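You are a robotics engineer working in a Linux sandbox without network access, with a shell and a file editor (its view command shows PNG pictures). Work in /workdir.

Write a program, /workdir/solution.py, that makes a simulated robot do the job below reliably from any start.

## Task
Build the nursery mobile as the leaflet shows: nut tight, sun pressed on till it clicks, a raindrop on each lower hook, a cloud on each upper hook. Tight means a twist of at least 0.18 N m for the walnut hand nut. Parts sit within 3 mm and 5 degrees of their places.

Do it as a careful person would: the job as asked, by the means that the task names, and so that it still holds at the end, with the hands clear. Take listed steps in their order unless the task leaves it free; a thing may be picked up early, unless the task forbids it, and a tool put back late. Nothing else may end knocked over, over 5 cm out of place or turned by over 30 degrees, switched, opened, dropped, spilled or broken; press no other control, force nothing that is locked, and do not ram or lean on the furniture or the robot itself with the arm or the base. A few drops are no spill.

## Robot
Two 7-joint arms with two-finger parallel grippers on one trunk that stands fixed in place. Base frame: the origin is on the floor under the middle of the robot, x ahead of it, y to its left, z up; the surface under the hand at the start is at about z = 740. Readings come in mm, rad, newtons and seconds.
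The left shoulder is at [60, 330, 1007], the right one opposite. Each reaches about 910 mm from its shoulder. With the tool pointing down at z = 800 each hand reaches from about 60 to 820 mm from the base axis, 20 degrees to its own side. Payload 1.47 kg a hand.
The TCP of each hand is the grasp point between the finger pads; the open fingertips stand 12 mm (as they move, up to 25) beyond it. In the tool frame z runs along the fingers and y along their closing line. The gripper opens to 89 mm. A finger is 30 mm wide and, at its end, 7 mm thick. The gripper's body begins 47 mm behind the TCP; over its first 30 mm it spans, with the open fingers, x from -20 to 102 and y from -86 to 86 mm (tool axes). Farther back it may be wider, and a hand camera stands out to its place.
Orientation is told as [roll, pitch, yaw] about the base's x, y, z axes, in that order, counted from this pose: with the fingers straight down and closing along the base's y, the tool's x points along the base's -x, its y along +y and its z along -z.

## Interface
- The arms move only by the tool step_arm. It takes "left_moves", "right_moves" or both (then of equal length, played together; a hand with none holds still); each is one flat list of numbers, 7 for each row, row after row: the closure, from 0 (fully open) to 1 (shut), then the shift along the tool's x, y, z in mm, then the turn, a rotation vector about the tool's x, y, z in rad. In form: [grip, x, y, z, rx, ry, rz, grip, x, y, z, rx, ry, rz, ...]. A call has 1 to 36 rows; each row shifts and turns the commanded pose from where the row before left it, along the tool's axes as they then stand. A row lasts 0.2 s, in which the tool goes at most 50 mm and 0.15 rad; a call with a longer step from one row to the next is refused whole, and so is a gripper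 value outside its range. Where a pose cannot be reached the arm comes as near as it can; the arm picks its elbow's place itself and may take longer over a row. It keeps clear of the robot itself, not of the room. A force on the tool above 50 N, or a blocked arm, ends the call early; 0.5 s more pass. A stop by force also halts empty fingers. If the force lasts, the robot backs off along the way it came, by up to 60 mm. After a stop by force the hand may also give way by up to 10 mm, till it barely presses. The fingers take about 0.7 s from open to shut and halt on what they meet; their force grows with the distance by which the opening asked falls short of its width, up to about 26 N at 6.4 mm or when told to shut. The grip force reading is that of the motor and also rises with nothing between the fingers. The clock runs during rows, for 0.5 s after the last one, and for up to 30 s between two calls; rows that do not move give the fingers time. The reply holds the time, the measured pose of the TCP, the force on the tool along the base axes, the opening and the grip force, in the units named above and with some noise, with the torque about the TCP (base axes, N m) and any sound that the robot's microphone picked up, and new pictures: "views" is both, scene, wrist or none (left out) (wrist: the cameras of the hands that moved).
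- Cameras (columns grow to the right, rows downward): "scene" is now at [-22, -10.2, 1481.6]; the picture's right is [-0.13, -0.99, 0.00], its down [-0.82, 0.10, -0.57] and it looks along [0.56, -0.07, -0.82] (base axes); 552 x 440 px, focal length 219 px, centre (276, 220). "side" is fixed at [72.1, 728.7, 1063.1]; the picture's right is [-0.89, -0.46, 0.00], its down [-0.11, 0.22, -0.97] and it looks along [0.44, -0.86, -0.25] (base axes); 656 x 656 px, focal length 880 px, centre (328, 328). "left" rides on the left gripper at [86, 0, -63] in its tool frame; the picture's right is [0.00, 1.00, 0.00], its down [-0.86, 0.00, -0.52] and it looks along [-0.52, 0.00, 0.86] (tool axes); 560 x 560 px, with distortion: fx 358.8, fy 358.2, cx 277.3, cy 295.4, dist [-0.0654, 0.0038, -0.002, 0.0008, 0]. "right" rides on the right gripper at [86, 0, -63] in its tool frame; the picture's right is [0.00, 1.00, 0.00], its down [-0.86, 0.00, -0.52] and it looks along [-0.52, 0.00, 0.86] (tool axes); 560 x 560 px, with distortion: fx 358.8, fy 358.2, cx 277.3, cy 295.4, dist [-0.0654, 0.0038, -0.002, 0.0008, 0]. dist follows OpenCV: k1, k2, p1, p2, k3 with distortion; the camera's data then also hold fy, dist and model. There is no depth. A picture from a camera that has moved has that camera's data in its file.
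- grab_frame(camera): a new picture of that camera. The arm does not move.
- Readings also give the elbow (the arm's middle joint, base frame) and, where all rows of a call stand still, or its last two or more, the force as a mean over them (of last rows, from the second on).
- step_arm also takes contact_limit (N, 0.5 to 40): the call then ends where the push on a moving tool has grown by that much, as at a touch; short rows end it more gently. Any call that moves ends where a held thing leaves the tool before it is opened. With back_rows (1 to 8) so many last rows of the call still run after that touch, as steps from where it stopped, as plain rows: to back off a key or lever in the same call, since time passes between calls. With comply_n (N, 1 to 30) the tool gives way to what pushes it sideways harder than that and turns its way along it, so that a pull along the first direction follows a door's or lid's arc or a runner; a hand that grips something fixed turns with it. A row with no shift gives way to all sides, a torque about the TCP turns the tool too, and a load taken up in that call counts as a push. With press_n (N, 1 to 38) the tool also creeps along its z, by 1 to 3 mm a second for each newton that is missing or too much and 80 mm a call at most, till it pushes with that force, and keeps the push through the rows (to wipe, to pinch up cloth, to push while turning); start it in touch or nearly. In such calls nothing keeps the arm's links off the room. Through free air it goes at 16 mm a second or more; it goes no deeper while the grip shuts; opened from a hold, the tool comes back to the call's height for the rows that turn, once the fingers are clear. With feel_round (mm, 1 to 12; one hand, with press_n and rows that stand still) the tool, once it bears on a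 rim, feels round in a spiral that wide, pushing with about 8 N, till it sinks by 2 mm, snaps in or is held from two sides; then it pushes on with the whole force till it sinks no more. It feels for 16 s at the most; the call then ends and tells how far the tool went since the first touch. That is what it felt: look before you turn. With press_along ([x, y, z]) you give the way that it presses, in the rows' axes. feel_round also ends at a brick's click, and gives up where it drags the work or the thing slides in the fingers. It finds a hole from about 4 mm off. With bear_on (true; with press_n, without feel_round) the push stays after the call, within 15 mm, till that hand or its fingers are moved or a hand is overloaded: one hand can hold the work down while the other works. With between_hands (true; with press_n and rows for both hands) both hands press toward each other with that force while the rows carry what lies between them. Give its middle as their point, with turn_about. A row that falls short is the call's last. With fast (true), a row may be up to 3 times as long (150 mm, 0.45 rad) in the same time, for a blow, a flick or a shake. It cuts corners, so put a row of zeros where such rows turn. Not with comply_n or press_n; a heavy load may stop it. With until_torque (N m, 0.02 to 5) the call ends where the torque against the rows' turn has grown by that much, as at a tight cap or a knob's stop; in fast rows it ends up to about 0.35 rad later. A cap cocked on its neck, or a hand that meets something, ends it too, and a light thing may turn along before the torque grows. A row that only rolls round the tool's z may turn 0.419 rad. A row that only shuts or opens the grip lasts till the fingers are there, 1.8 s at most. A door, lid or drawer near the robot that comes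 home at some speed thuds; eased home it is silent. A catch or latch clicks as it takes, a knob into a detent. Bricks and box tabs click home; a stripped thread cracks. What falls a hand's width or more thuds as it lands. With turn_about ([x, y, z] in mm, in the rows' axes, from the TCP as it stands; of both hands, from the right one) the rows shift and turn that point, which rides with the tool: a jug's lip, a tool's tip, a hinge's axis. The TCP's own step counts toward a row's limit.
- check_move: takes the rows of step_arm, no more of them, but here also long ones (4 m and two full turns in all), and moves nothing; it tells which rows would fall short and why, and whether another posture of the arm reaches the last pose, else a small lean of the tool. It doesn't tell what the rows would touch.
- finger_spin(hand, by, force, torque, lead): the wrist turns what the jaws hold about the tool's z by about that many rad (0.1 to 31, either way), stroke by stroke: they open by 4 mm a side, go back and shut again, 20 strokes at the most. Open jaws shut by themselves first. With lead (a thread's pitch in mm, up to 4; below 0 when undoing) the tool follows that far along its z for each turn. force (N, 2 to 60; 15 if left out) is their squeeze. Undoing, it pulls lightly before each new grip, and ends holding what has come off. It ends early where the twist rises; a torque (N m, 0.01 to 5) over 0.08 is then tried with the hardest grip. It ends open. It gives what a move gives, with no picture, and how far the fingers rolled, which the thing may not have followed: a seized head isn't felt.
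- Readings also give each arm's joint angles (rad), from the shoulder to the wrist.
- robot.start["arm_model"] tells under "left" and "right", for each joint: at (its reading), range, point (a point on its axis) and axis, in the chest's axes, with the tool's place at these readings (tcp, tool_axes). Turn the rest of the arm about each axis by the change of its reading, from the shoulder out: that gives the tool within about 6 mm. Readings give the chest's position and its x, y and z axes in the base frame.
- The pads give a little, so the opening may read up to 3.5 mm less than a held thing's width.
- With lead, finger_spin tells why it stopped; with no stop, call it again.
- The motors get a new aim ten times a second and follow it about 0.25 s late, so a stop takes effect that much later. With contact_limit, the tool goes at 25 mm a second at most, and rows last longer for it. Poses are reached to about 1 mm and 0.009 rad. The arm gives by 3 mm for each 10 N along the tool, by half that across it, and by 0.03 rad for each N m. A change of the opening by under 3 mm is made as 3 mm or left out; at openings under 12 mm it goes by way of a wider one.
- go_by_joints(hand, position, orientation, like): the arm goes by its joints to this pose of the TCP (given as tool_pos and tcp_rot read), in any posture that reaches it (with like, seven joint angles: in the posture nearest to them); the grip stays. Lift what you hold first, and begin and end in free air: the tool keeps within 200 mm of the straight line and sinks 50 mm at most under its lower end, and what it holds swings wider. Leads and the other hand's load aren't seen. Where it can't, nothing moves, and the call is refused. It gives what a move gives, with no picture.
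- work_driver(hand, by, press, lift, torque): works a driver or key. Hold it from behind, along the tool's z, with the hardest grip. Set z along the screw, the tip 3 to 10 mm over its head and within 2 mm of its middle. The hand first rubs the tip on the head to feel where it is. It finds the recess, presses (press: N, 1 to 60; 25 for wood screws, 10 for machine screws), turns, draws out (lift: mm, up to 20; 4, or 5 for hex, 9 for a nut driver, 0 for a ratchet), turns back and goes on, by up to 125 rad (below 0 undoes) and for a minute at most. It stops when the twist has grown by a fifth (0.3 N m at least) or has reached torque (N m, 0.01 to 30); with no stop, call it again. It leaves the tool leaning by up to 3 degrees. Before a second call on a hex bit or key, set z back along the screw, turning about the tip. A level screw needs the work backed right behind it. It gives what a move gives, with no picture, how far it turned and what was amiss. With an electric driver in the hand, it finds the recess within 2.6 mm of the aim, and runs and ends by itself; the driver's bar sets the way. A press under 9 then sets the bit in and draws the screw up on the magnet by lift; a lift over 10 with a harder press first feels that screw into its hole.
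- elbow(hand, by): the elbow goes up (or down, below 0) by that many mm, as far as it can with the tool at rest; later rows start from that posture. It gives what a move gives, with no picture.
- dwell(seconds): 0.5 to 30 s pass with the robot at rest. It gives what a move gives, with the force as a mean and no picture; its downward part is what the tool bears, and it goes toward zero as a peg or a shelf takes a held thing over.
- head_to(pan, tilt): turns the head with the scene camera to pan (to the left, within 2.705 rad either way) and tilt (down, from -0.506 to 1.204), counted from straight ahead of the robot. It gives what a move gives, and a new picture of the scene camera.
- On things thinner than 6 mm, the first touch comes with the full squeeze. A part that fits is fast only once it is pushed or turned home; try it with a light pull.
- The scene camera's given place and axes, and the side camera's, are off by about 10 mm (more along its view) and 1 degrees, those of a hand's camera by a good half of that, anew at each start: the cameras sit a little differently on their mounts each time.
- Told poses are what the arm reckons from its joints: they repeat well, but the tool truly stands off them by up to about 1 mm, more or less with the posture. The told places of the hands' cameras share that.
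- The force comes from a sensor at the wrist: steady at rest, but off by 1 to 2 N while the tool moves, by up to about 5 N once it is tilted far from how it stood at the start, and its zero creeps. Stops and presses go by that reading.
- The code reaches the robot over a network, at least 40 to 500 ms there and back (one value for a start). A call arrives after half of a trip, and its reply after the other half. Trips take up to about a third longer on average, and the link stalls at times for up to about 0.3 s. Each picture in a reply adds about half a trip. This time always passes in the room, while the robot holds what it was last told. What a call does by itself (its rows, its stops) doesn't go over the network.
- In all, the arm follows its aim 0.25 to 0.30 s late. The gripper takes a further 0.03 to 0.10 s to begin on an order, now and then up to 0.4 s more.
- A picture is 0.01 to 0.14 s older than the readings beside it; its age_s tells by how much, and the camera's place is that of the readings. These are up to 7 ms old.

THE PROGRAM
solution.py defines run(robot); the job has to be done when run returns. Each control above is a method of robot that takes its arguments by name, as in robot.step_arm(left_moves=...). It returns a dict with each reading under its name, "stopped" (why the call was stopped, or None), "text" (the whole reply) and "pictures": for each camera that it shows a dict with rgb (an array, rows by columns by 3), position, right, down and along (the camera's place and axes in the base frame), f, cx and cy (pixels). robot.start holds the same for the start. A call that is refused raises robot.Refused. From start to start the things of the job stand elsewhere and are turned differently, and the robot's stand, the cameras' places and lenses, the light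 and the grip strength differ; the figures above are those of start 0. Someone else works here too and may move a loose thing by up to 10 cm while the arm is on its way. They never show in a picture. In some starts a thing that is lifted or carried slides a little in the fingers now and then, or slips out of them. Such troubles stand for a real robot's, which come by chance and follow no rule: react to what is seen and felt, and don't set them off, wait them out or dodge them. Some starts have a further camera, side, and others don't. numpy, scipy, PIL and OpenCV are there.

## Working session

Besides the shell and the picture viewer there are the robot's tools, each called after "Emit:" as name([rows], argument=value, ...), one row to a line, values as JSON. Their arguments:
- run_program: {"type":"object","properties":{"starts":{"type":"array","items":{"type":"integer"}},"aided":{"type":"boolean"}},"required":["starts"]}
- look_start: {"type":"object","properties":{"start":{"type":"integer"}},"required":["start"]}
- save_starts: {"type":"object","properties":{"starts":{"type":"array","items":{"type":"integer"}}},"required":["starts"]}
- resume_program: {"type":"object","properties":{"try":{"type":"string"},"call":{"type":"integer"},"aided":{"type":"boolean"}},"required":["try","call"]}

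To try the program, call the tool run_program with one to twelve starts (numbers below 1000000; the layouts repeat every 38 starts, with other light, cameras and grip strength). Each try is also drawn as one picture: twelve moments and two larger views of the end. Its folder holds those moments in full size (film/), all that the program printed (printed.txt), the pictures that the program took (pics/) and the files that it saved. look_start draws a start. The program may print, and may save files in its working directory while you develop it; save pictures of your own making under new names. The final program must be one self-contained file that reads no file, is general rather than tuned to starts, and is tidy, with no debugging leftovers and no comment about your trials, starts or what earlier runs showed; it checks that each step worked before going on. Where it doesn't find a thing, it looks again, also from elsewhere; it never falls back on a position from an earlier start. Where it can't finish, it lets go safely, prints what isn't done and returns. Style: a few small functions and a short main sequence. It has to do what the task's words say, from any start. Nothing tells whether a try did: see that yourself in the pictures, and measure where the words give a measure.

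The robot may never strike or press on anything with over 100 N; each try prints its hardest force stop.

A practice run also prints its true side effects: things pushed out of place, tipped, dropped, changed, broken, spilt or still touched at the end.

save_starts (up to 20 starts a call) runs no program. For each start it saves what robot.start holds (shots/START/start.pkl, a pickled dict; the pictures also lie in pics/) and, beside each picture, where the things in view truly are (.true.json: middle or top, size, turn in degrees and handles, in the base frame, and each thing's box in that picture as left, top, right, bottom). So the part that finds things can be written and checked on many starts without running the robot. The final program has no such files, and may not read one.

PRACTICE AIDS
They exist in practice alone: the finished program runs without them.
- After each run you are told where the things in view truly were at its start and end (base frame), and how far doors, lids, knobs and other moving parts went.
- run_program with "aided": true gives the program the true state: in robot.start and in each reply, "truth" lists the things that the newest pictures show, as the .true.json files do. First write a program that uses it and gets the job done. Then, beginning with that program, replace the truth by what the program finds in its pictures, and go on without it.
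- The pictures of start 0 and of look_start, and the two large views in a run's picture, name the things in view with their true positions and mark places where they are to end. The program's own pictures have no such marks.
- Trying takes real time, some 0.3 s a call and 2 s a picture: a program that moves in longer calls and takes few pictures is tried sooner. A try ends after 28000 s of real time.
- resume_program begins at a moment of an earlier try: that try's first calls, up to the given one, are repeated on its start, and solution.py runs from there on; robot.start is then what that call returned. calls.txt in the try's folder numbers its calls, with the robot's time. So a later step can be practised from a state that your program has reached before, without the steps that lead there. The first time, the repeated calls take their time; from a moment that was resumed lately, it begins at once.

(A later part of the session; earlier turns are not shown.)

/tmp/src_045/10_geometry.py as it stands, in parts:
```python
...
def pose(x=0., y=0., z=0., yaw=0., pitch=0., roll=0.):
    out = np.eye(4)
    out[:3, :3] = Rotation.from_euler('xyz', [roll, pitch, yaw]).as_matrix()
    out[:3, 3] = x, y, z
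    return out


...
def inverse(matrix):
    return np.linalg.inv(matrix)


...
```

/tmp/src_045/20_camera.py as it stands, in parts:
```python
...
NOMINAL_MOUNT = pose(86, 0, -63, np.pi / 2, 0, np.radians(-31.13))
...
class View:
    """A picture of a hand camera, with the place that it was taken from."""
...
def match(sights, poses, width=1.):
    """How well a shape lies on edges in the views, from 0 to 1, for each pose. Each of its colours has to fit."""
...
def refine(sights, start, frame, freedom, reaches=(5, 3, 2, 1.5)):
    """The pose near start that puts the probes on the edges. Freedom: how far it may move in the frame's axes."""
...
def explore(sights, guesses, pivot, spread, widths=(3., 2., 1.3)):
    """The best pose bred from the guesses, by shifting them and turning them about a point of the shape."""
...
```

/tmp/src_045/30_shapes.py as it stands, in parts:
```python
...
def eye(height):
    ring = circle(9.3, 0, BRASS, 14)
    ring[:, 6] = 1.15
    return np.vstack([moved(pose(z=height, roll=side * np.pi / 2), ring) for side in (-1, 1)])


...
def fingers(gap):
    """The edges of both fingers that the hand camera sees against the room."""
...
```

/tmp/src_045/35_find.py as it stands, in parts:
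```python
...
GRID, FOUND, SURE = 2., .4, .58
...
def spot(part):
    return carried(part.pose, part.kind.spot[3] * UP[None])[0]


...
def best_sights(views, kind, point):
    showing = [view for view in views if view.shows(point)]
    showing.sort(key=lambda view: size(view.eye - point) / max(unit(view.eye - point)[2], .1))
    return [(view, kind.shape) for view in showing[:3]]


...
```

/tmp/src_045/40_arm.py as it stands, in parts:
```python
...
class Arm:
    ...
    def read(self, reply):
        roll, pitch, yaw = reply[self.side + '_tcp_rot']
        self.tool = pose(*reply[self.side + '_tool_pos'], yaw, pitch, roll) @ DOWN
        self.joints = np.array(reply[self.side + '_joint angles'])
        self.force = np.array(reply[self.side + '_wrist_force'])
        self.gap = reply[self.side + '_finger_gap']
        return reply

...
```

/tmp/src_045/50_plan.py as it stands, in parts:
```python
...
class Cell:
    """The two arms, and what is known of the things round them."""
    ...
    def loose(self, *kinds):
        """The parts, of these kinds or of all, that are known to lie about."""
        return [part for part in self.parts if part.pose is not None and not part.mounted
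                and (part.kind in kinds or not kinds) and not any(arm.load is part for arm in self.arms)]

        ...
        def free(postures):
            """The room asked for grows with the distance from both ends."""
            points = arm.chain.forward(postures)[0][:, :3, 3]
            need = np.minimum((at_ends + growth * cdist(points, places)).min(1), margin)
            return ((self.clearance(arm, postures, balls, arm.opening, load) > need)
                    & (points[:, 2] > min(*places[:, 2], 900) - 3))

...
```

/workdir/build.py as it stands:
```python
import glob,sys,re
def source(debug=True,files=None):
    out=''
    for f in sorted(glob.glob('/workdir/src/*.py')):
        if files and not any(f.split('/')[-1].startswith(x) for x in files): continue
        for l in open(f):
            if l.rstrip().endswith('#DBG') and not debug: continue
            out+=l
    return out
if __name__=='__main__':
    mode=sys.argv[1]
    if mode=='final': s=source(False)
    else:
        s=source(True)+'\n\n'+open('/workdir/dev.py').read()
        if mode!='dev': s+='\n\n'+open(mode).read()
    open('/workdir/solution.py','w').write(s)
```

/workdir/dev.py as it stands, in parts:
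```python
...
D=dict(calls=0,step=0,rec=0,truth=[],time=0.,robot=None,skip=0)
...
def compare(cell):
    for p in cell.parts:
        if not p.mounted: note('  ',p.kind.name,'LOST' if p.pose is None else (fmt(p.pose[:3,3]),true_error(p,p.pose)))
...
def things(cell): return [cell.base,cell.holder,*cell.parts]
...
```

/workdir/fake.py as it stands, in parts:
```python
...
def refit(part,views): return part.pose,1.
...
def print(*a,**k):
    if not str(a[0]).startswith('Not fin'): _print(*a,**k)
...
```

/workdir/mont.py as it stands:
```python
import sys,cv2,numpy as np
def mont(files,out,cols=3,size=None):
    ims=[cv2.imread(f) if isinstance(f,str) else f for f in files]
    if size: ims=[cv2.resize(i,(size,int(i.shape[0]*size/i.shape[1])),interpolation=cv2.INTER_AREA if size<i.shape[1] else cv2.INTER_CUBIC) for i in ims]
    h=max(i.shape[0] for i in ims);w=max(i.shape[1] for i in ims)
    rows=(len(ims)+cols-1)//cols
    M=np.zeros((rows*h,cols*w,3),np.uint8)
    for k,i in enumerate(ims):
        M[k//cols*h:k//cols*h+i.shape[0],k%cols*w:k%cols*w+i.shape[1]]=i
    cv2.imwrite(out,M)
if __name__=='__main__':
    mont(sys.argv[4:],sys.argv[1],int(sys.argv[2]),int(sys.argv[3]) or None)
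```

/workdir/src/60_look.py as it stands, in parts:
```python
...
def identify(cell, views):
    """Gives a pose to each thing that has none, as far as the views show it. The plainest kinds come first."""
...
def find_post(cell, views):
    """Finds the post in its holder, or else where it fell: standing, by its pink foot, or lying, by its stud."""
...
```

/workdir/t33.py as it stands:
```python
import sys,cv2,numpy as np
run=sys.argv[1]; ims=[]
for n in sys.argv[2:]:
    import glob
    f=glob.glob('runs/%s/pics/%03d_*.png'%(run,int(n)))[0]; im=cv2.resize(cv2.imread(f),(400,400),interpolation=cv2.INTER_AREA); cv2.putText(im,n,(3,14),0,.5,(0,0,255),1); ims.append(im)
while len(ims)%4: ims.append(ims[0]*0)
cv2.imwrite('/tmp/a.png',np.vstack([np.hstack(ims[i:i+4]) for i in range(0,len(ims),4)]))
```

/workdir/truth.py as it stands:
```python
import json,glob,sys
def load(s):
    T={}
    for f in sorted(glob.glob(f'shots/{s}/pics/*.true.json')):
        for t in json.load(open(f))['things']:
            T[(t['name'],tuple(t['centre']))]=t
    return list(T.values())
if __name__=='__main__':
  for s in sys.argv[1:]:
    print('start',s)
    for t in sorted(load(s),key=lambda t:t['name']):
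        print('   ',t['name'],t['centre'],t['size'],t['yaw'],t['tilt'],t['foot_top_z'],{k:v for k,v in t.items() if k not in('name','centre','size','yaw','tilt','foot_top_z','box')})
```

View /workdir/runs/046_start127/film.png

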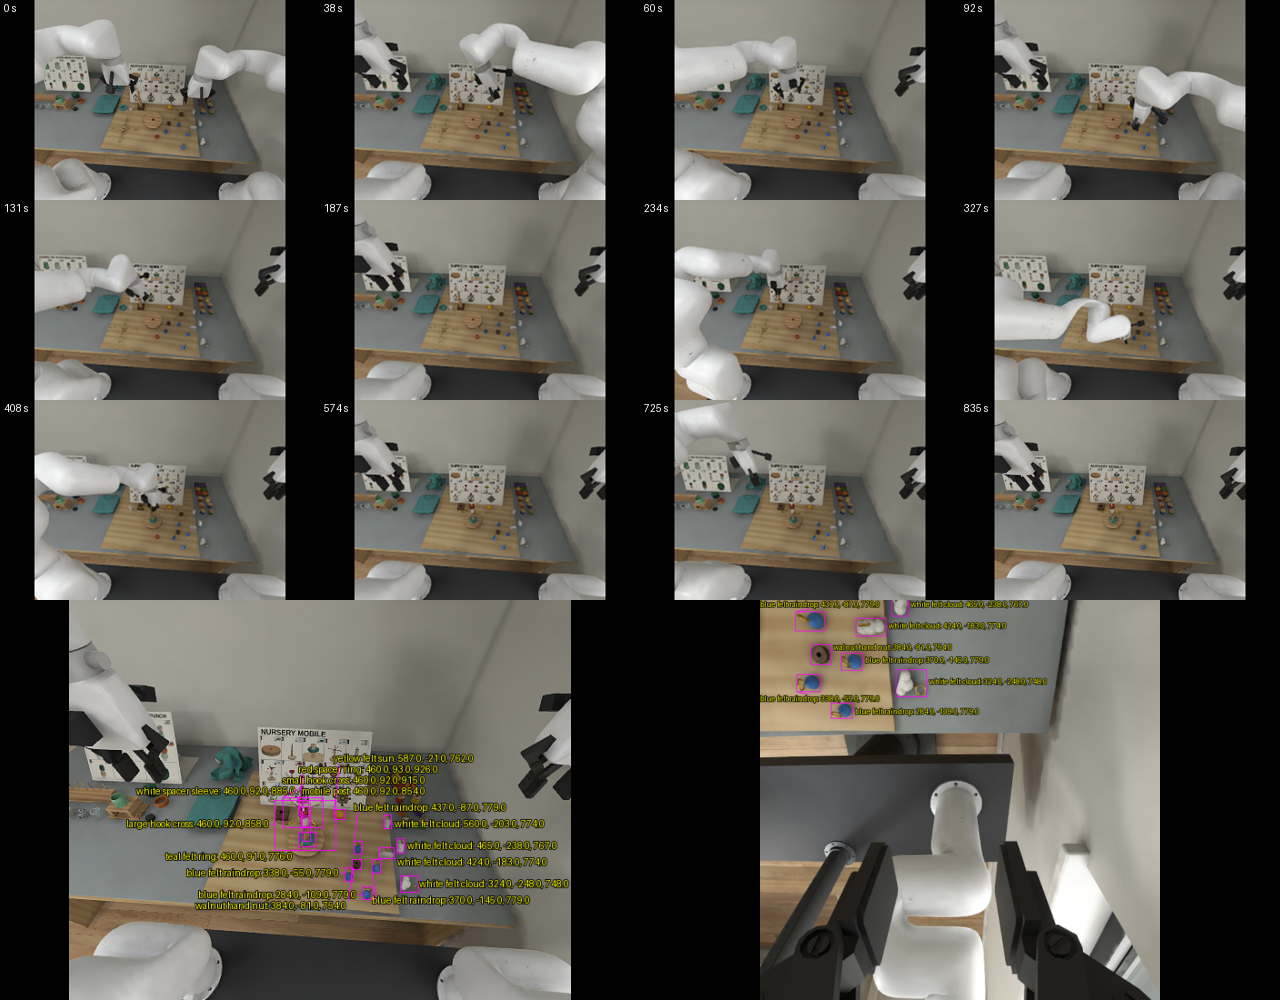

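```bash
cd /workdir; ls runs/046_start127/pics/*.png | sed 's/.*\///' | tr '\n' ' '; cat runs/046_start127/pics/430_left.json; grep -n "def find_again" -B32 -A25 src/35_find.py
```

```text
000_left.png 000_right.png 000_scene.png 000_side.png 012_left.png 015_left.png 017_left.png 019_left.png 027_right.png 030_right.png 032_right.png 034_right.png 041_left.png 045_left.png 049_left.png 056_right.png 060_right.png 064_right.png 066_right.png 068_right.png 071_right.png 074_right.png 079_left.png 081_left.png 084_left.png 086_left.png 091_left.png 093_left.png 104_right.png 107_right.png 109_right.png 111_right.png 115_left.png 117_left.png 119_left.png 123_left.png 128_right.png 133_right.png 142_right.png 148_left.png 150_left.png 156_left.png 160_left.png 163_left.png 170_left.png 174_left.png 176_left.png 178_left.png 183_left.png 194_left.png 197_left.png 199_left.png 202_left.png 206_left.png 213_left.png 216_left.png 229_left.png 234_left.png 237_left.png 239_left.png 245_left.png 250_left.png 252_left.png 258_left.png 262_left.png 264_left.png 270_left.png 273_left.png 275_left.png 282_left.png 286_right.png 288_right.png 293_right.png 298_right.png 300_right.png 306_right.png 311_left.png 313_left.png 318_left.png 324_left.png 326_left.png 331_left.png 335_right.png 337_right.png 339_right.png 341_right.png 344_left.png 346_left.png 348_left.png 350_left.png 354_right.png 356_right.png 358_right.png 360_right.png 364_left.png 366_left.png 368_left.png 370_left.png 375_right.png 377_right.png 379_right.png 381_right.png 384_left.png 386_left.png 388_left.png 390_left.png 395_right.png 397_right.png 399_right.png 401_right.png 405_left.png 407_left.png 409_left.png 411_left.png 415_right.png 417_right.png 419_right.png 421_right.png 424_left.png 426_left.png 428_left.png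 430_left.png {"position": [615.3, 71.7, 1050.7], "right": [-0.5028, -0.8644, 0.0037], "down": [-0.7377, 0.4313, 0.5195], "along": [-0.4506, 0.2585, -0.8544], "f": 358.8, "cx": 277.3, "cy": 295.4, "fy": 358.2, "dist": [-0.0654, 0.0038, -0.002, 0.0008, 0], "model": "radial", "age_s": 0.029}87-        rests = [pose(pitch=lean) @ pose(z=-middle, yaw=roll) for lean in kind.tilts for roll in rolls]
88-        toppled = scattered([pose(*point, yaw) @ rests for yaw in angles(32)], (-8, 0, 8))
89-        toppled[:, 2, 3] += point[2] - 1 - lowest(kind, toppled)
90-        results.append(fit(sights, toppled, middle, [2.5, 2.5, .5, .1, .1, .1], [6, 6, 1.5, .2, .2, .2]))
91-    return max(results, key=lambda result: result[1] + .04 * (result is results[0]))
92-
93-
94-def locate_by_stud(views, point):
95-    """The pose of the post if it lies with its stud at this point, and how well it matches."""
96-    guesses = [pose(*point, yaw, np.pi / 2 + slope) @ pose(z=-length)
97-               for yaw in angles(120) for slope in (-.15, 0, .15) for length in (187, 199)]
98-    sights = best_sights(views, POST, point)
99-    return fit(sights, guesses, 190, [3, 3, 3, .02, .02, .02], [4, 4, 4, .08, .08, .1]) if sights else (None, 0.)
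100-
101-
102-def search(views, kind, area):
103-    """The best pose for a thing that is there only once, and how well it matches."""
104-    found = [locate(views, kind, point, pose(*point)) for point in patches(views, area, *kind.spot)[:8]]
105-    return max(found, key=lambda result: result[1], default=(None, 0))
106-
107-
108-def refit(part, views):
109-    """The pose of a part that is believed to be near its place, and how well it matches."""
110-    turn, free = .04 * bool(part.kind.symmetry), not stands(part)
111-    sights = [(view, part.kind.shape) for view in views]
112-    spread = np.array([2.5, 2.5, 1.5 * free, .04 * free, .04 * free, turn * (1 + 2 * free)])
113-    freedom = spread * [1.6, 1.6, 2, 5, 5, 6] + [0, 0, .3, 0, 0, 0]
114-    rolls = {DROP: angles(8)[:4], POST: angles(16)[:4]}.get(part.kind, [0.]) if free else [0.]
115-    return max((fit(sights, part.pose @ pose(yaw=roll), part.kind.spot[3], spread, freedom) for roll in rolls),
116-               key=lambda result: result[1])
117-
118-
119:def find_again(part, views):
120-    where, quality = refit(part, views)
121-    record('pick', views=views, kind=part.kind.name, prior=part.pose, fit=where)  #DBG
122-    note('  seen', part.kind.name, quality, where[:3, 3], difference(where, part.pose), true_error(part, where))  #DBG
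123-    if quality < .33:
124-        raise Trouble(f'the {part.kind.name} is not where it was')
125-    like = where @ alike(part.kind)
126-    part.pose = like[np.argmin(size(difference(like, part.pose)[:, 3:]))]
```

```bash
cd /workdir; python t33.py 046_start127 148 150 156 160 163 170 174 176 178 183 194 197
```

```text
(no output)
```

View /tmp/a.png

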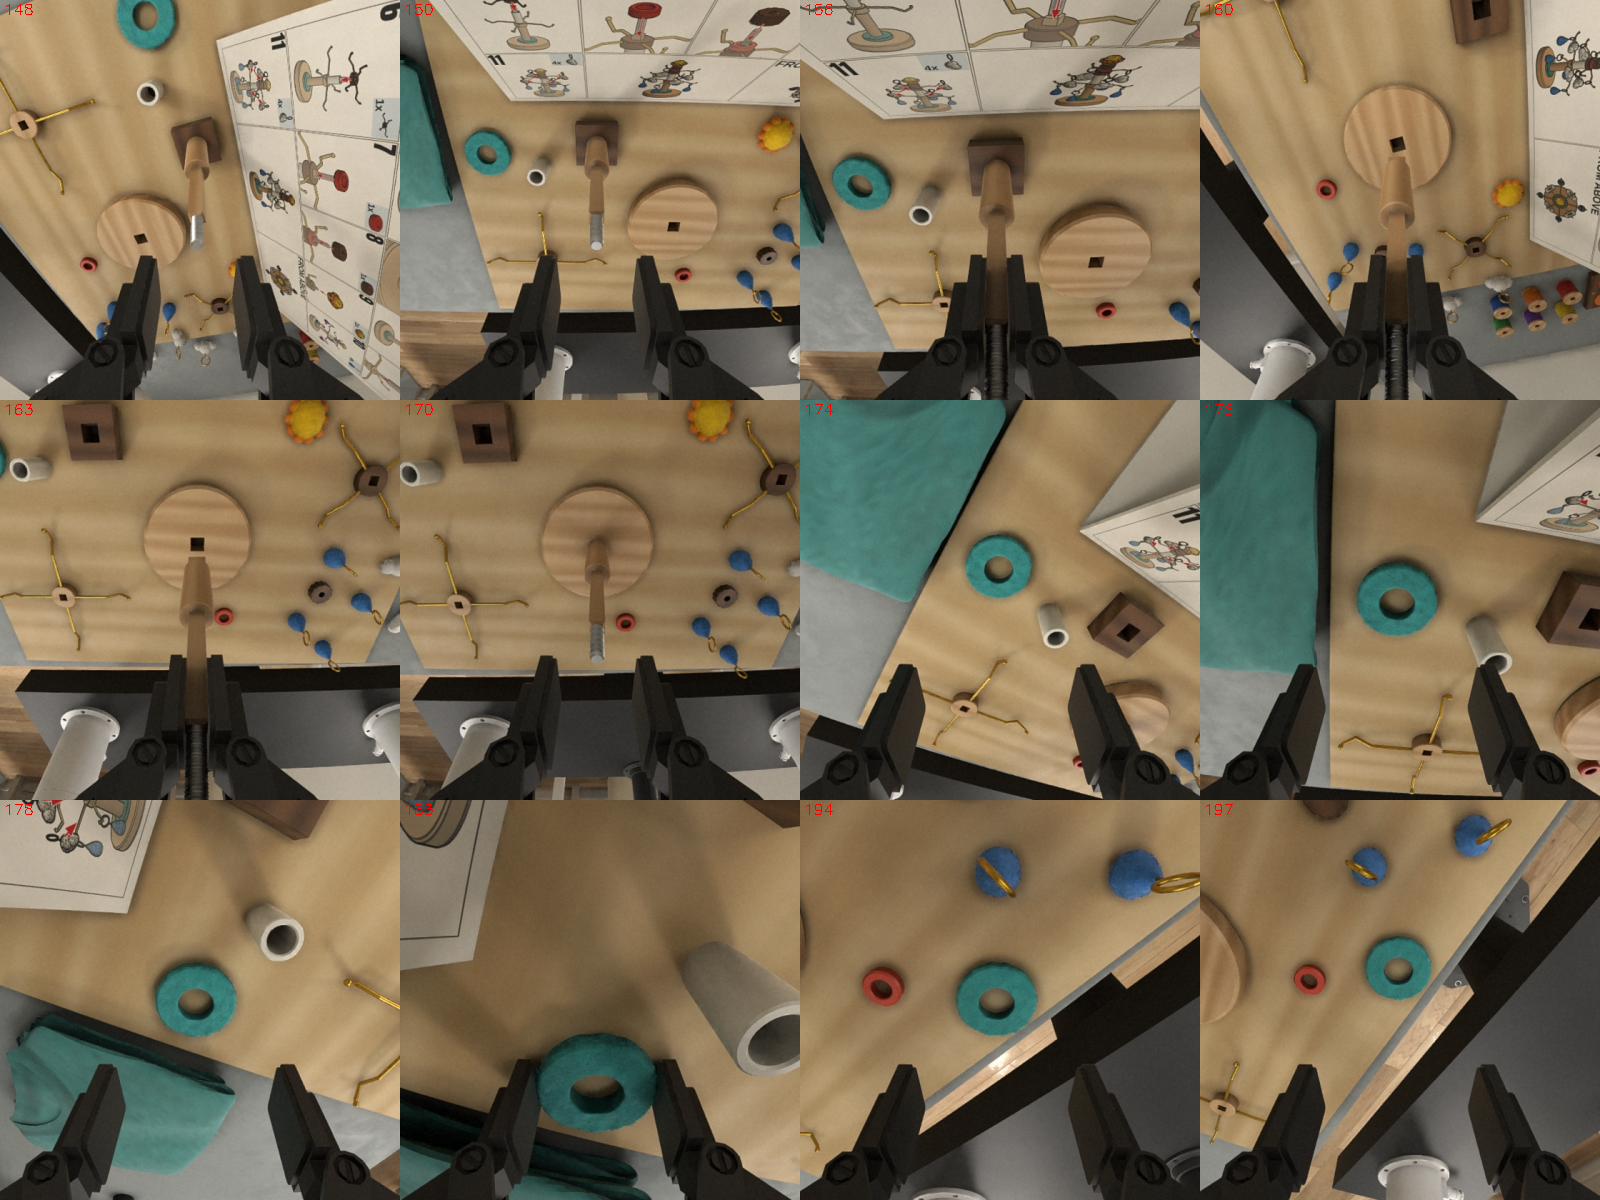

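```bash
cd /workdir; python t33.py 046_start127 66 86 91 93 104 107 111 115 123 128 133 142
```

```text
(no output)
```

View /tmp/a.png

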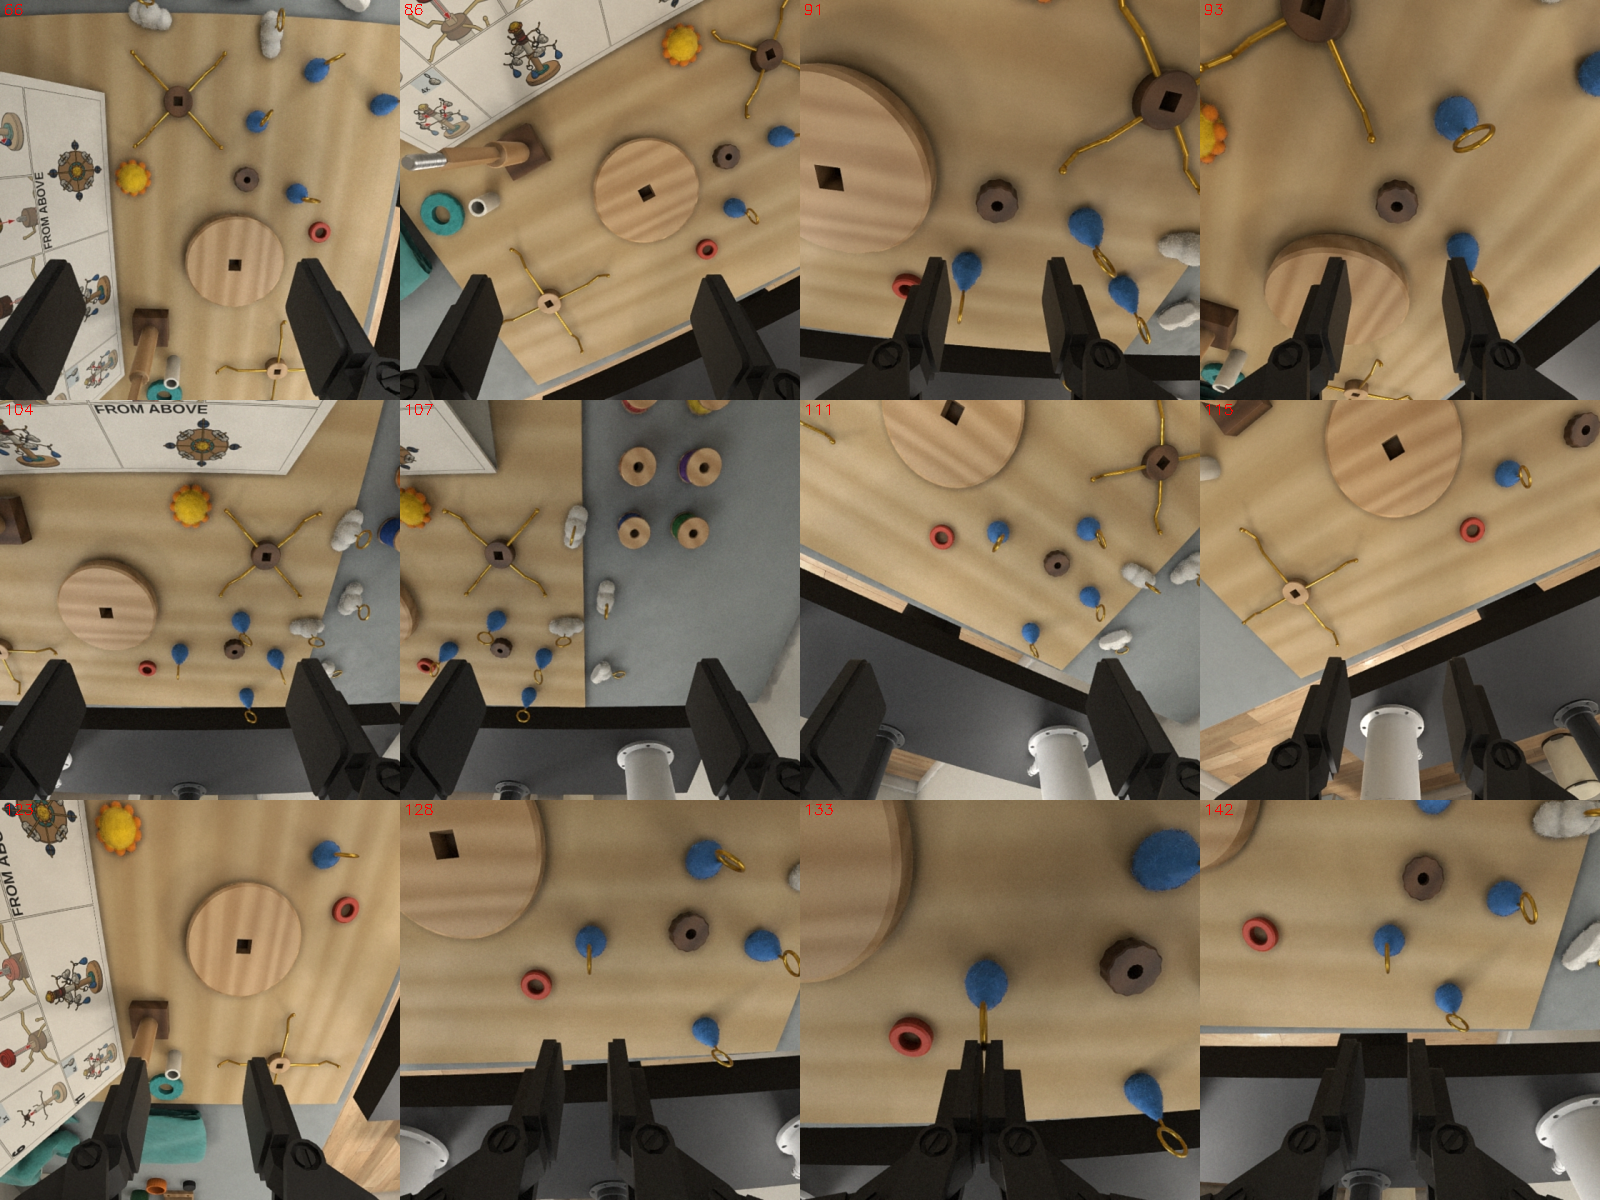

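```bash
cd /workdir; sed -n 1,60p src/20_camera.py; cat dev.py | head -70
```

```text
# ---------------------------------------------------------------- fitting shapes to pictures

NOMINAL_MOUNT = pose(86, 0, -63, np.pi / 2, 0, np.radians(-31.13))


class Shape:
    """Probes on a thing's outline: rows of point, tangent, radius, colour weights and the number of a hull.

    A probe's edge lies its radius off the point, across the tangent as the camera sees it. The colour weights
    make the inside brighter than the outside. The probes of a hull count only on its convex silhouette.
    """

    def __init__(self, *probes):
        self.probes = np.vstack(probes)
        self.point, self.tangent, self.radius, self.colour, hull = np.hsplit(self.probes, [3, 6, 7, 13])
        self.groups = 1. * (self.colour[:, None] == np.unique(self.colour, axis=0)).all(2)
        balls = np.hstack([self.point, self.radius]).round(2)
        self.balls = np.unique(balls, axis=0)
        self.hulls = [(members, np.unique(balls[members], axis=0).astype(np.float32))
                      for members in hull.T == np.unique(hull[hull > 0])[:, None]]


def weighed(change, colours):
    """How much of a change of colour is of the wanted sort. Two sets of weights are tried."""
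    return np.maximum((change * colours[..., :3]).sum(-1), (change * colours[..., 3:]).sum(-1))


class View:
    """A picture of a hand camera, with the place that it was taken from."""

    def __init__(self, picture, tool, mount, gap):
        self.picture, self.tool, self.mount, self.gap, self.camera = picture, tool, mount, gap, tool @ mount
        self.eye = self.camera[:3, 3]
        self.image = cv2.GaussianBlur(picture['rgb'].astype(np.float32), (0, 0), .7) + 8
        self.free = np.zeros(self.image.shape[:2], np.uint8)
        self.free[5:-50, 5:-5] = 1
        for box in corners(hand_boxes(gap)[:4]):
            cv2.fillConvexPoly(self.free, cv2.convexHull(self.pixels(carried(tool, box)).astype(np.int32)), 0)

    def in_hand(self):
        """The same picture, for poses that are told in the tool's frame."""
        return View(self.picture, np.eye(4), self.mount, self.gap)

    def pixels(self, points):
        local = (points - self.eye) @ self.camera[:3, :3]
        depth = np.maximum(local[..., 2], .6 * size(local[..., :2]) + 1)
        x, y, lens = local[..., 0] / depth, local[..., 1] / depth, self.picture
        k1, k2, p1, p2, k3 = lens['dist']
        r = x * x + y * y
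        gain = 1 + r * (k1 + r * (k2 + r * k3))
        return np.stack([lens['cx'] + lens['f'] * (x * gain + 2 * p1 * x * y + p2 * (r + 2 * x * x)),
                         lens['cy'] + lens['fy'] * (y * gain + p1 * (r + 2 * y * y) + 2 * p2 * x * y)], -1)

    def sample(self, pixels, layer=None):
        layer = self.image if layer is None else layer
        return cv2.remap(layer, pixels.astype(np.float32), None, cv2.INTER_LINEAR,
                         borderMode=cv2.BORDER_REPLICATE)

import pickle,time,os,traceback
np.set_printoptions(precision=2,suppress=True,linewidth=250)
RESUME=None      # (run folder, step index)
STOP_AFTER=999
CAP=2200
TWIST=[]
class Capped(Exception): pass
import collections
PLANS=collections.deque(maxlen=8)
D=dict(calls=0,step=0,rec=0,truth=[],time=0.,robot=None,skip=0)
NAMES={'blue felt raindrop':DROP,'white felt cloud':CLOUD,'teal felt ring':TEAL_RING,'red spacer ring':RED_RING,'yellow felt sun':SUN,'mobile post':POST,'large hook cross':LARGE_CROSS,'small hook cross':SMALL_CROSS,'white spacer sleeve':SLEEVE,'walnut hand nut':NUT}
HALF={DROP:32,CLOUD:27.5,TEAL_RING:5,RED_RING:5,SUN:15,POST:103.5,LARGE_CROSS:9,SMALL_CROSS:9,SLEEVE:22,NUT:7}
def fmt(x):
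    if isinstance(x,(float,np.floating)): return '%.2f'%x
    if isinstance(x,np.ndarray) and x.shape==(6,): return str(np.r_[x[:3],np.degrees(x[3:])].round(1)).replace('  ',' ')
    if isinstance(x,np.ndarray) and x.shape==(1,): return '%.2f'%x[0]
    if isinstance(x,np.ndarray): return str(x.round(1)).replace('  ',' ')
    if isinstance(x,list): return '['+' '.join(fmt(y) for y in x)+']'
    return str(x)
def note(*a):
    with open('notes.txt','a') as f: f.write('%d %.0fs '%(D['calls'],D['time'])+' '.join(fmt(x) for x in a)+'\n')
def pack(x):
    if isinstance(x,View):
        pic={k:v for k,v in x.picture.items() if k!='rgb'}; pic['png']=cv2.imencode('.png',x.picture['rgb'])[1]
        return dict(view=1,pic=pic,tool=x.tool,mount=inverse(x.tool)@x.camera,gap=x.gap)
    if isinstance(x,Shape): return x.probes
    if isinstance(x,list): return [pack(y) for y in x]
    return x
def record(tag,**k):
    D['rec']+=1
    pickle.dump(dict({a:pack(b) for a,b in k.items()},truth=D['truth'],calls=D['calls']),open('rec_%03d_%s.pkl'%(D['calls'],tag),'wb'))
def true_error(part,where):
    T=[t for t in D['truth'] if NAMES.get(t['name']) is part.kind]
    if not T: return ''
    c=carried(where,HALF[part.kind]*UP[None])[0]; t=min(T,key=lambda t:size(c-t['centre'])); per=360/max(part.kind.symmetry,1)
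    return 'TRUE e%s yaw %.0f tilt %.0f/%s'%(fmt(c-t['centre']),(np.degrees(heading(where))-t['yaw']+per/2)%per-per/2 if part.kind.symmetry else 0,np.degrees(tilt(where)),t['tilt'])
def compare(cell):
    for p in cell.parts:
        if not p.mounted: note('  ',p.kind.name,'LOST' if p.pose is None else (fmt(p.pose[:3,3]),true_error(p,p.pose)))
class Watched:
    def __init__(s,robot):
        s.robot,s.Refused=robot,robot.Refused; s.start=dict(robot.start); s.see(s.start)
        if RESUME:
            old=pickle.load(open('/workdir/runs/%s/state_%02d.pkl'%RESUME,'rb')); s.start={**old['start'],**s.start}; D['old']=old; D['calls']=old['calls']
        D['start']={k:s.start[k] for k in('arm_model','chest position')}
    def see(s,r):
        D['time']=r.get('time',0); new=r.get('truth') or []
        D['truth']=new+[t for t in D['truth'] if not any(n['name']==t['name'] and (size(np.subtract(n['centre'],t['centre']))<12 or NAMES.get(n['name']) not in(DROP,CLOUD)) for n in new)]
    def __getattr__(s,name):
        def call(**k):
            D['calls']+=1
            if D['time']>CAP: raise Capped()
            r=getattr(s.robot,name)(**k); s.see(r)
            if r.get('stopped') and 'as much as was asked' not in r['stopped']: note('STOP',name,r['stopped'][:110])
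            if r.get('heard'): note('HEARD',r['heard'])
            return r
        return call
def watched(robot): return Watched(robot)
def things(cell): return [cell.base,cell.holder,*cell.parts]
def begin(cell,step,arguments):
    D['step']+=1
    if RESUME and D['step']==1:
        old=D['old']; cell.frame=old['frame']
        for p,(w,m) in zip(things(cell),old['parts']): p.pose,p.mounted=w,m
        for a,(m,o) in zip(cell.arms,old['arms']): a.mount,a.opening=m,o
    if RESUME and D['step']<RESUME[1]: return True
    if D['step']>STOP_AFTER: return True
    pickle.dump(dict(calls=D['calls'],start=D['start'],frame=cell.frame,parts=[(p.pose,p.mounted) for p in things(cell)],arms=[(a.mount,a.opening) for a in cell.arms]),open('state_%02d.pkl'%D['step'],'wb'))
    note('=== STEP',D['step'],step.__name__,*[getattr(a,'name',a) for a in arguments])
def finish(cell): note('=== END','cpu %.0f'%time.process_time())
```

```bash
cd /workdir; cat > t37.py <<'E'
import json,os
exec(open('off.py').read())
run='runs/046_start127/pics/'; ST=pickle.load(open('shots/127/start.pkl','rb'))
class Rb: start=ST
def cam(p):
    T=np.eye(4); T[:3,:3]=Rotation.from_matrix(np.array([p['right'],p['down'],p['along']]).T).as_matrix(); T[:3,3]=p['position']; return T
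cell=Cell(Rb); TOLD={a.side:inverse(a.tool)@cam(ST['pictures'][a.side]) for a in cell.arms}
def pic(n):
    f=glob.glob(run+'%03d_*.png'%n)[0]; p=json.load(open(f[:-3]+'json')); p['rgb']=cv2.imread(f)[...,::-1]; side=f.split('_')[-1][:-4]
    return p,cam(p)@inverse(TOLD[side]),side
MO={}
for ns in ((12,15,17,19),(27,30,32,34)):
    sights=[]
    for n,g in zip(ns,(22,45,67,89)):
        p,T,side=pic(n); v=View(p,np.eye(4),NOMINAL_MOUNT,g); v.free[5:-5,5:-5]=1; sights.append((v,fingers(g)))
    guesses = [pose(x, y, z) for x in range(-15, 16, 3) for y in range(-12, 13, 3) for z in range(-18, 19, 3)]
    rough = explore(sights, guesses, np.zeros(3), [1.5, 1.5, 1.5, .008, .008, .008], (3, 2, 1.2, .8))
    fine = refine(sights, rough, np.eye(4), [8, 8, 8, .03, .03, .03], (6, 4, 3, 2, 1.5, 1.5)); MO[side]=inverse(fine)@NOMINAL_MOUNT; print(match(sights,fine))
def V(n):
    p,T,side=pic(n); return View(p,T,MO[side],89 if side=='right' else 46)
from truth import load
D['truth']=load(127)
cell.frame=cell.base.pose=pose(460,92,747,-.024)
views=[V(n) for n in (66,68,71,74,79,81,84,86)]
find_post(cell,views); identify(cell,views); compare(cell)
views=[V(n) for n in (104,107,109,111,115,117,119,123)]
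for part in cell.loose():
    sights = best_sights(views, part.kind, spot(part)); q=refit(part, [view for view, _ in sights])[1]; print(part.kind.name,part.pose[:3,3],q)
    if q<FOUND: part.pose=None
identify(cell,views); compare(cell)
pickle.dump([p.pose for p in things(cell)],open('/tmp/s127.pkl','wb'))
E
export OMP_NUM_THREADS=1; python t37.py 2>&1 | cut -c1-160
```

```text
[0.92]
[0.95]
holder 0.67
identify teal ring 0.70 TRUE e[-4.5 -0.4 0.3] yaw 0 tilt 0/0
identify red ring 0.87 TRUE e[-2.6 2.4 0.8] yaw 0 tilt 0/0
identify sun 0.86 TRUE e[-2.4 2.6 -0.1] yaw 2 tilt 0/0
identify raindrop 0.80 TRUE e[-1.1 3.2 -0.1] yaw -1 tilt 0/0
identify raindrop 0.76 TRUE e[-1.9 2.3 0.9] yaw 1 tilt 0/0
identify raindrop 0.73 TRUE e[-0.7 3.2 -0. ] yaw 1 tilt 0/0
identify raindrop 0.88 TRUE e[-0.4 3.  0.3] yaw 0 tilt 0/0
identify small cross 0.14 TRUE e[-77.5 84.5  0. ] yaw -2 tilt 0/0
identify small cross 0.06 TRUE e[-262.3 523.  -7. ] yaw 22 tilt 0/0
identify small cross 0.77 TRUE e[-2.1 3.2 -0.1] yaw -0 tilt 0/0
identify sleeve 0.73 TRUE e[-4.  0.9 4.4] yaw 0 tilt 2/0
identify cloud 0.13 TRUE e[ 83.6 607.2 -6.5] yaw 8 tilt 0/0
identify cloud 0.67 TRUE e[-0.7 3.6 -0.3] yaw -1 tilt 0/0
identify cloud 0.16 TRUE e[ 77.1 609.2 -25.2] yaw -39 tilt 98/0
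identify cloud 0.28 TRUE e[151.2 -13.5 -18.4] yaw -26 tilt 69/0
identify cloud 0.62 TRUE e[-0.6 2.9 -2.9] yaw -1 tilt 3/0
identify cloud 0.84 TRUE e[-0.5 3.6 -1.6] yaw 0 tilt 103/103
identify cloud 0.26 TRUE e[160. 611.4 -6.5] yaw -68 tilt 0/0
identify cloud 0.12 TRUE e[128.8 596.  -6.5] yaw 23 tilt 0/0
identify cloud 0.72 TRUE e[-0.5 2.6 0.2] yaw -0 tilt 0/0
identify nut 0.85 TRUE e[-2.  2.7 0.9] yaw 0 tilt 0/0
identify large cross 0.87 TRUE e[-4.6 -0.2 0.8] yaw -0 tilt 0/0
   post ('[574.9 200.1 749.2]', 'TRUE e[-3.1 1.1 0.7] yaw 2 tilt 0/0')
   teal ring ('[561.5 339.6 747.3]', 'TRUE e[-4.5 -0.4 0.3] yaw 0 tilt 0/0')
   large cross ('[380.4 283.8 747.8]', 'TRUE e[-4.6 -0.2 0.8] yaw -0 tilt 0/0')
   sleeve ('[543.6 271.5 751.4]', 'TRUE e[-4.  0.9 4.4] yaw 0 tilt 2/0')
   small cross ('[ 527.9 -106.8 746.9]', 'TRUE e[-2.1 3.2 -0.1] yaw -0 tilt 0/0')
   red ring ('[341.4 56.4 747.8]', 'TRUE e[-2.6 2.4 0.8] yaw 0 tilt 0/0')
   nut ('[445. -15.3 747.9]', 'TRUE e[-2.  2.7 0.9] yaw 0 tilt 0/0')
   sun ('[584.6 -18.4 746.9]', 'TRUE e[-2.4 2.6 -0.1] yaw 2 tilt 0/0')
   raindrop ('[ 283.6 -106.  747.3]', 'TRUE e[-0.4 3.  0.3] yaw 0 tilt 0/0')
   cloud ('[ 464.5 -235.4 739.7]', 'TRUE e[-0.5 2.6 0.2] yaw -0 tilt 0/0')
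   raindrop ('[ 369.3 -141.8 747. ]', 'TRUE e[-0.7 3.2 -0. ] yaw 1 tilt 0/0')
   cloud ('[ 333.7 -219.7 752.8]', 'TRUE e[-0.5 3.6 -1.6] yaw 0 tilt 103/103')
   raindrop ('[380.1  2.3 747.9]', 'TRUE e[-1.9 2.3 0.9] yaw 1 tilt 0/0')
   cloud ('[ 558.2 -200.  743.6]', 'TRUE e[-0.6 2.9 -2.9] yaw -1 tilt 3/0')
   raindrop ('[435.9 -83.8 746.9]', 'TRUE e[-1.1 3.2 -0.1] yaw -1 tilt 0/0')
   cloud ('[ 423.3 -179.4 746.2]', 'TRUE e[-0.7 3.6 -0.3] yaw -1 tilt 0/0')
post [574.85 200.08 749.18] 0.5335581664864695
teal ring [561.53 339.56 747.32] 0.8434945723942513
large cross [380.42 283.81 747.77] 0.8573497024708439
sleeve [543.56 271.47 751.45] 0.7683149548351021
small cross [ 527.94 -106.8   746.94] 0.8415353218938894
red ring [341.44  56.36 747.81] 0.6593936036153796
nut [444.99 -15.29 747.89] 0.03628171898778383
sun [584.65 -18.41 746.89] 0.5842803996590565
raindrop [ 283.59 -105.96  747.27] 0.7265168470621413
cloud [ 464.5  -235.35  739.75] 0.6762388449547451
raindrop [ 369.31 -141.84  746.95] 0.708716853782076
cloud [ 333.73 -219.67  752.75] 0.7062257883448498
raindrop [380.07   2.28 747.9 ] 0.5899672522749289
cloud [ 558.18 -199.95  743.58] 0.6638749611369781
raindrop [435.93 -83.82 746.92] 0.5777504053690844
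cloud [ 423.29 -179.36  746.22] 0.6857294079440345
identify nut 0.76 TRUE e[ 84.2 412.9  5.6] yaw 0 tilt 59/0
   post ('[574.9 200.1 749.2]', 'TRUE e[-3.1 1.1 0.7] yaw 2 tilt 0/0')
   teal ring ('[561.5 339.6 747.3]', 'TRUE e[-4.5 -0.4 0.3] yaw 0 tilt 0/0')
   large cross ('[380.4 283.8 747.8]', 'TRUE e[-4.6 -0.2 0.8] yaw -0 tilt 0/0')
   sleeve ('[543.6 271.5 751.4]', 'TRUE e[-4.  0.9 4.4] yaw 0 tilt 2/0')
   small cross ('[ 527.9 -106.8 746.9]', 'TRUE e[-2.1 3.2 -0.1] yaw -0 tilt 0/0')
   red ring ('[341.4 56.4 747.8]', 'TRUE e[-2.6 2.4 0.8] yaw 0 tilt 0/0')
   nut ('[530.7 389. 756.1]', 'TRUE e[ 84.2 412.9  5.6] yaw 0 tilt 59/0')
   sun ('[584.6 -18.4 746.9]', 'TRUE e[-2.4 2.6 -0.1] yaw 2 tilt 0/0')
   raindrop ('[ 283.6 -106.  747.3]', 'TRUE e[-0.4 3.  0.3] yaw 0 tilt 0/0')
   cloud ('[ 464.5 -235.4 739.7]', 'TRUE e[-0.5 2.6 0.2] yaw -0 tilt 0/0')
   raindrop ('[ 369.3 -141.8 747. ]', 'TRUE e[-0.7 3.2 -0. ] yaw 1 tilt 0/0')
   cloud ('[ 333.7 -219.7 752.8]', 'TRUE e[-0.5 3.6 -1.6] yaw 0 tilt 103/103')
   raindrop ('[380.1  2.3 747.9]', 'TRUE e[-1.9 2.3 0.9] yaw 1 tilt 0/0')
   cloud ('[ 558.2 -200.  743.6]', 'TRUE e[-0.6 2.9 -2.9] yaw -1 tilt 3/0')
   raindrop ('[435.9 -83.8 746.9]', 'TRUE e[-1.1 3.2 -0.1] yaw -1 tilt 0/0')
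   cloud ('[ 423.3 -179.4 746.2]', 'TRUE e[-0.7 3.6 -0.3] yaw -1 tilt 0/0')
```

```bash
cd /workdir; sed -n 1,92p src/35_find.py; ls runs/*/rec_*survey.pkl | wc -l; ls runs/*/rec_*survey.pkl | tail -50 | tr '\n' ' '
```

```text
# ---------------------------------------------------------------- finding things in pictures

GRID, FOUND, SURE = 2., .4, .58


def grid(frame, xs, ys):
    x, y = np.meshgrid(np.arange(*xs, GRID), np.arange(*ys, GRID))
    return carried(frame, np.stack([x, y, 0 * x], -1))


def ground(frame, points):
    """Height of the board or the table under these points."""
    local = carried(inverse(frame), np.atleast_2d(points))
    return np.where((local[..., 0] > -207) & (abs(local[..., 1]) < 302), BOARD, TABLE)


def floor_under(frame, points):
    """The points of the table, the board or the mobile's base that lie under these."""
    height = np.where(size(points[..., :2] - frame[:2, 3]) < 62, BOARD + 24, ground(frame, points))
    return points * [1, 1, 0] + height.reshape(*points.shape[:-1], 1) * UP


def work_place(frame):
    return grid(frame, (-250, 250), (-450, 350))


def lowest(kind, poses):
    return (carried(poses, kind.shape.balls[:, :3])[..., 2] - kind.shape.balls[:, 3]).min(-1)


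def spot(part):
    return carried(part.pose, part.kind.spot[3] * UP[None])[0]


def stands(part):
    return tilt(part.pose) < .05 and part.pose[2, 3] < BOARD + 5


def lies(part):
    return bool(part.kind.body) and tilt(part.pose) > .7


def patches(views, area, colour, inner, outer, height):
    """Points of the area (a grid) over which something stands out to all sides as this spot would, best first."""
    points, responses = area + height * UP, []
    around = np.column_stack([np.cos(angles(12)), np.sin(angles(12))]) / GRID
    for view in views:
        pixels = view.pixels(points)
        shade = cv2.GaussianBlur(np.log(view.sample(pixels)), (0, 0), 1)
        inside, outside = ([np.roll(shade, np.rint(way * radius).astype(int), (0, 1)) for way in around]
                           for radius in (inner, outer))
        hidden = (view.sample(pixels, view.free) == 0) | (unit(view.eye - points)[..., 2] < .6)
        contrast = (np.subtract(inside, outside) @ np.float32(colour).reshape(2, 3).T).max(-1)
        responses.append(np.ma.masked_array(np.sort(contrast, 0)[1:5].mean(0), hidden))
    response = cv2.GaussianBlur(np.ma.median(np.ma.stack(responses), 0).filled(0).astype(np.float32), (0, 0), 1.5)
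    peaks = (response == cv2.dilate(response, np.ones((13, 13)))) & (response > .08)
    return area[peaks][np.argsort(-response[peaks])]


def best_sights(views, kind, point):
    showing = [view for view in views if view.shows(point)]
    showing.sort(key=lambda view: size(view.eye - point) / max(unit(view.eye - point)[2], .1))
    return [(view, kind.shape) for view in showing[:3]]


def scattered(poses, shifts):
    return np.concatenate([pose(x, y) @ np.reshape(poses, (-1, 4, 4)) for x in shifts for y in shifts])


def locate(views, kind, point, frame):
    """The pose of a thing of this kind that rests near a point of the floor, and how well it matches."""
    height, turn = kind.spot[3], .05 * bool(kind.symmetry)
    sights = best_sights(views, kind, point + height * UP)
    if not sights:
        return None, 0.
    yaws = angles(8 * kind.symmetry)[:8] if kind.symmetry else [0.]
    upright = scattered([pose(*point, yaw) for yaw in yaws], range(-15, 16, 5))
    results = [fit(sights, upright, height, [2, 2, 0, 0, 0, turn], [6, 6, .4, 0, 0, turn * 4])]
    poor, on_edge = results[0][1] < SURE + .1, abs(abs(carried(inverse(frame), point[None])[0, 1]) - 310) < 35
    if kind.tilts and (poor or on_edge):
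        results.append(fit(sights, upright, height, [2, 2, 3, .2, .2, turn], [6, 6, 4, .2, .2, turn * 4]))
    if kind.tilts and (poor or kind.body):
        middle = (kind.fallen or kind.spot)[3]
        rolls = angles(8)[:4] if kind is DROP else yaws[::2] if kind.symmetry == 4 else [np.pi / 2]
        rests = [pose(pitch=lean) @ pose(z=-middle, yaw=roll) for lean in kind.tilts for roll in rolls]
        toppled = scattered([pose(*point, yaw) @ rests for yaw in angles(32)], (-8, 0, 8))
        toppled[:, 2, 3] += point[2] - 1 - lowest(kind, toppled)
        results.append(fit(sights, toppled, middle, [2.5, 2.5, .5, .1, .1, .1], [6, 6, 1.5, .2, .2, .2]))
    return max(results, key=lambda result: result[1] + .04 * (result is results[0]))

344
runs/038_start0/rec_146_survey.pkl runs/038_start3/rec_068_survey.pkl runs/038_start3/rec_144_survey.pkl runs/038_start3/rec_162_survey.pkl runs/038_start3/rec_180_survey.pkl runs/038_start3/rec_198_survey.pkl runs/038_start3/rec_216_survey.pkl runs/038_start3/rec_235_survey.pkl runs/038_start3/rec_255_survey.pkl runs/038_start3/rec_274_survey.pkl runs/038_start3/rec_292_survey.pkl runs/038_start3/rec_312_survey.pkl runs/038_start3/rec_330_survey.pkl runs/038_start3/rec_348_survey.pkl runs/038_start5/rec_068_survey.pkl runs/038_start5/rec_142_survey.pkl runs/038_start5/rec_160_survey.pkl runs/038_start5/rec_178_survey.pkl runs/038_start5/rec_197_survey.pkl runs/038_start7/rec_068_survey.pkl runs/038_start7/rec_131_survey.pkl runs/039_start77/rec_068_survey.pkl runs/039_start77/rec_180_survey.pkl runs/039_start77/rec_428_survey.pkl runs/039_start77/rec_486_survey.pkl runs/039_start77/rec_502_survey.pkl runs/039_start77/rec_526_survey.pkl runs/039_start77/rec_547_survey.pkl runs/039_start77/rec_578_survey.pkl runs/039_start77/rec_596_survey.pkl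 runs/039_start77/rec_616_survey.pkl runs/039_start77/rec_636_survey.pkl runs/039_start77/rec_665_survey.pkl runs/039_start78/rec_068_survey.pkl runs/039_start80/rec_068_survey.pkl runs/039_start82/rec_068_survey.pkl runs/039_start84/rec_068_survey.pkl runs/039_start85/rec_068_survey.pkl runs/039_start86/rec_068_survey.pkl runs/039_start88/rec_068_survey.pkl runs/039_start89/rec_068_survey.pkl runs/039_start89/rec_121_survey.pkl runs/039_start89/rec_444_survey.pkl runs/039_start90/rec_068_survey.pkl runs/039_start90/rec_462_survey.pkl runs/039_start92/rec_068_survey.pkl runs/039_start92/rec_266_survey.pkl runs/039_start92/rec_523_survey.pkl runs/039_start92/rec_577_survey.pkl runs/039_start96/rec_068_survey.pkl 
```

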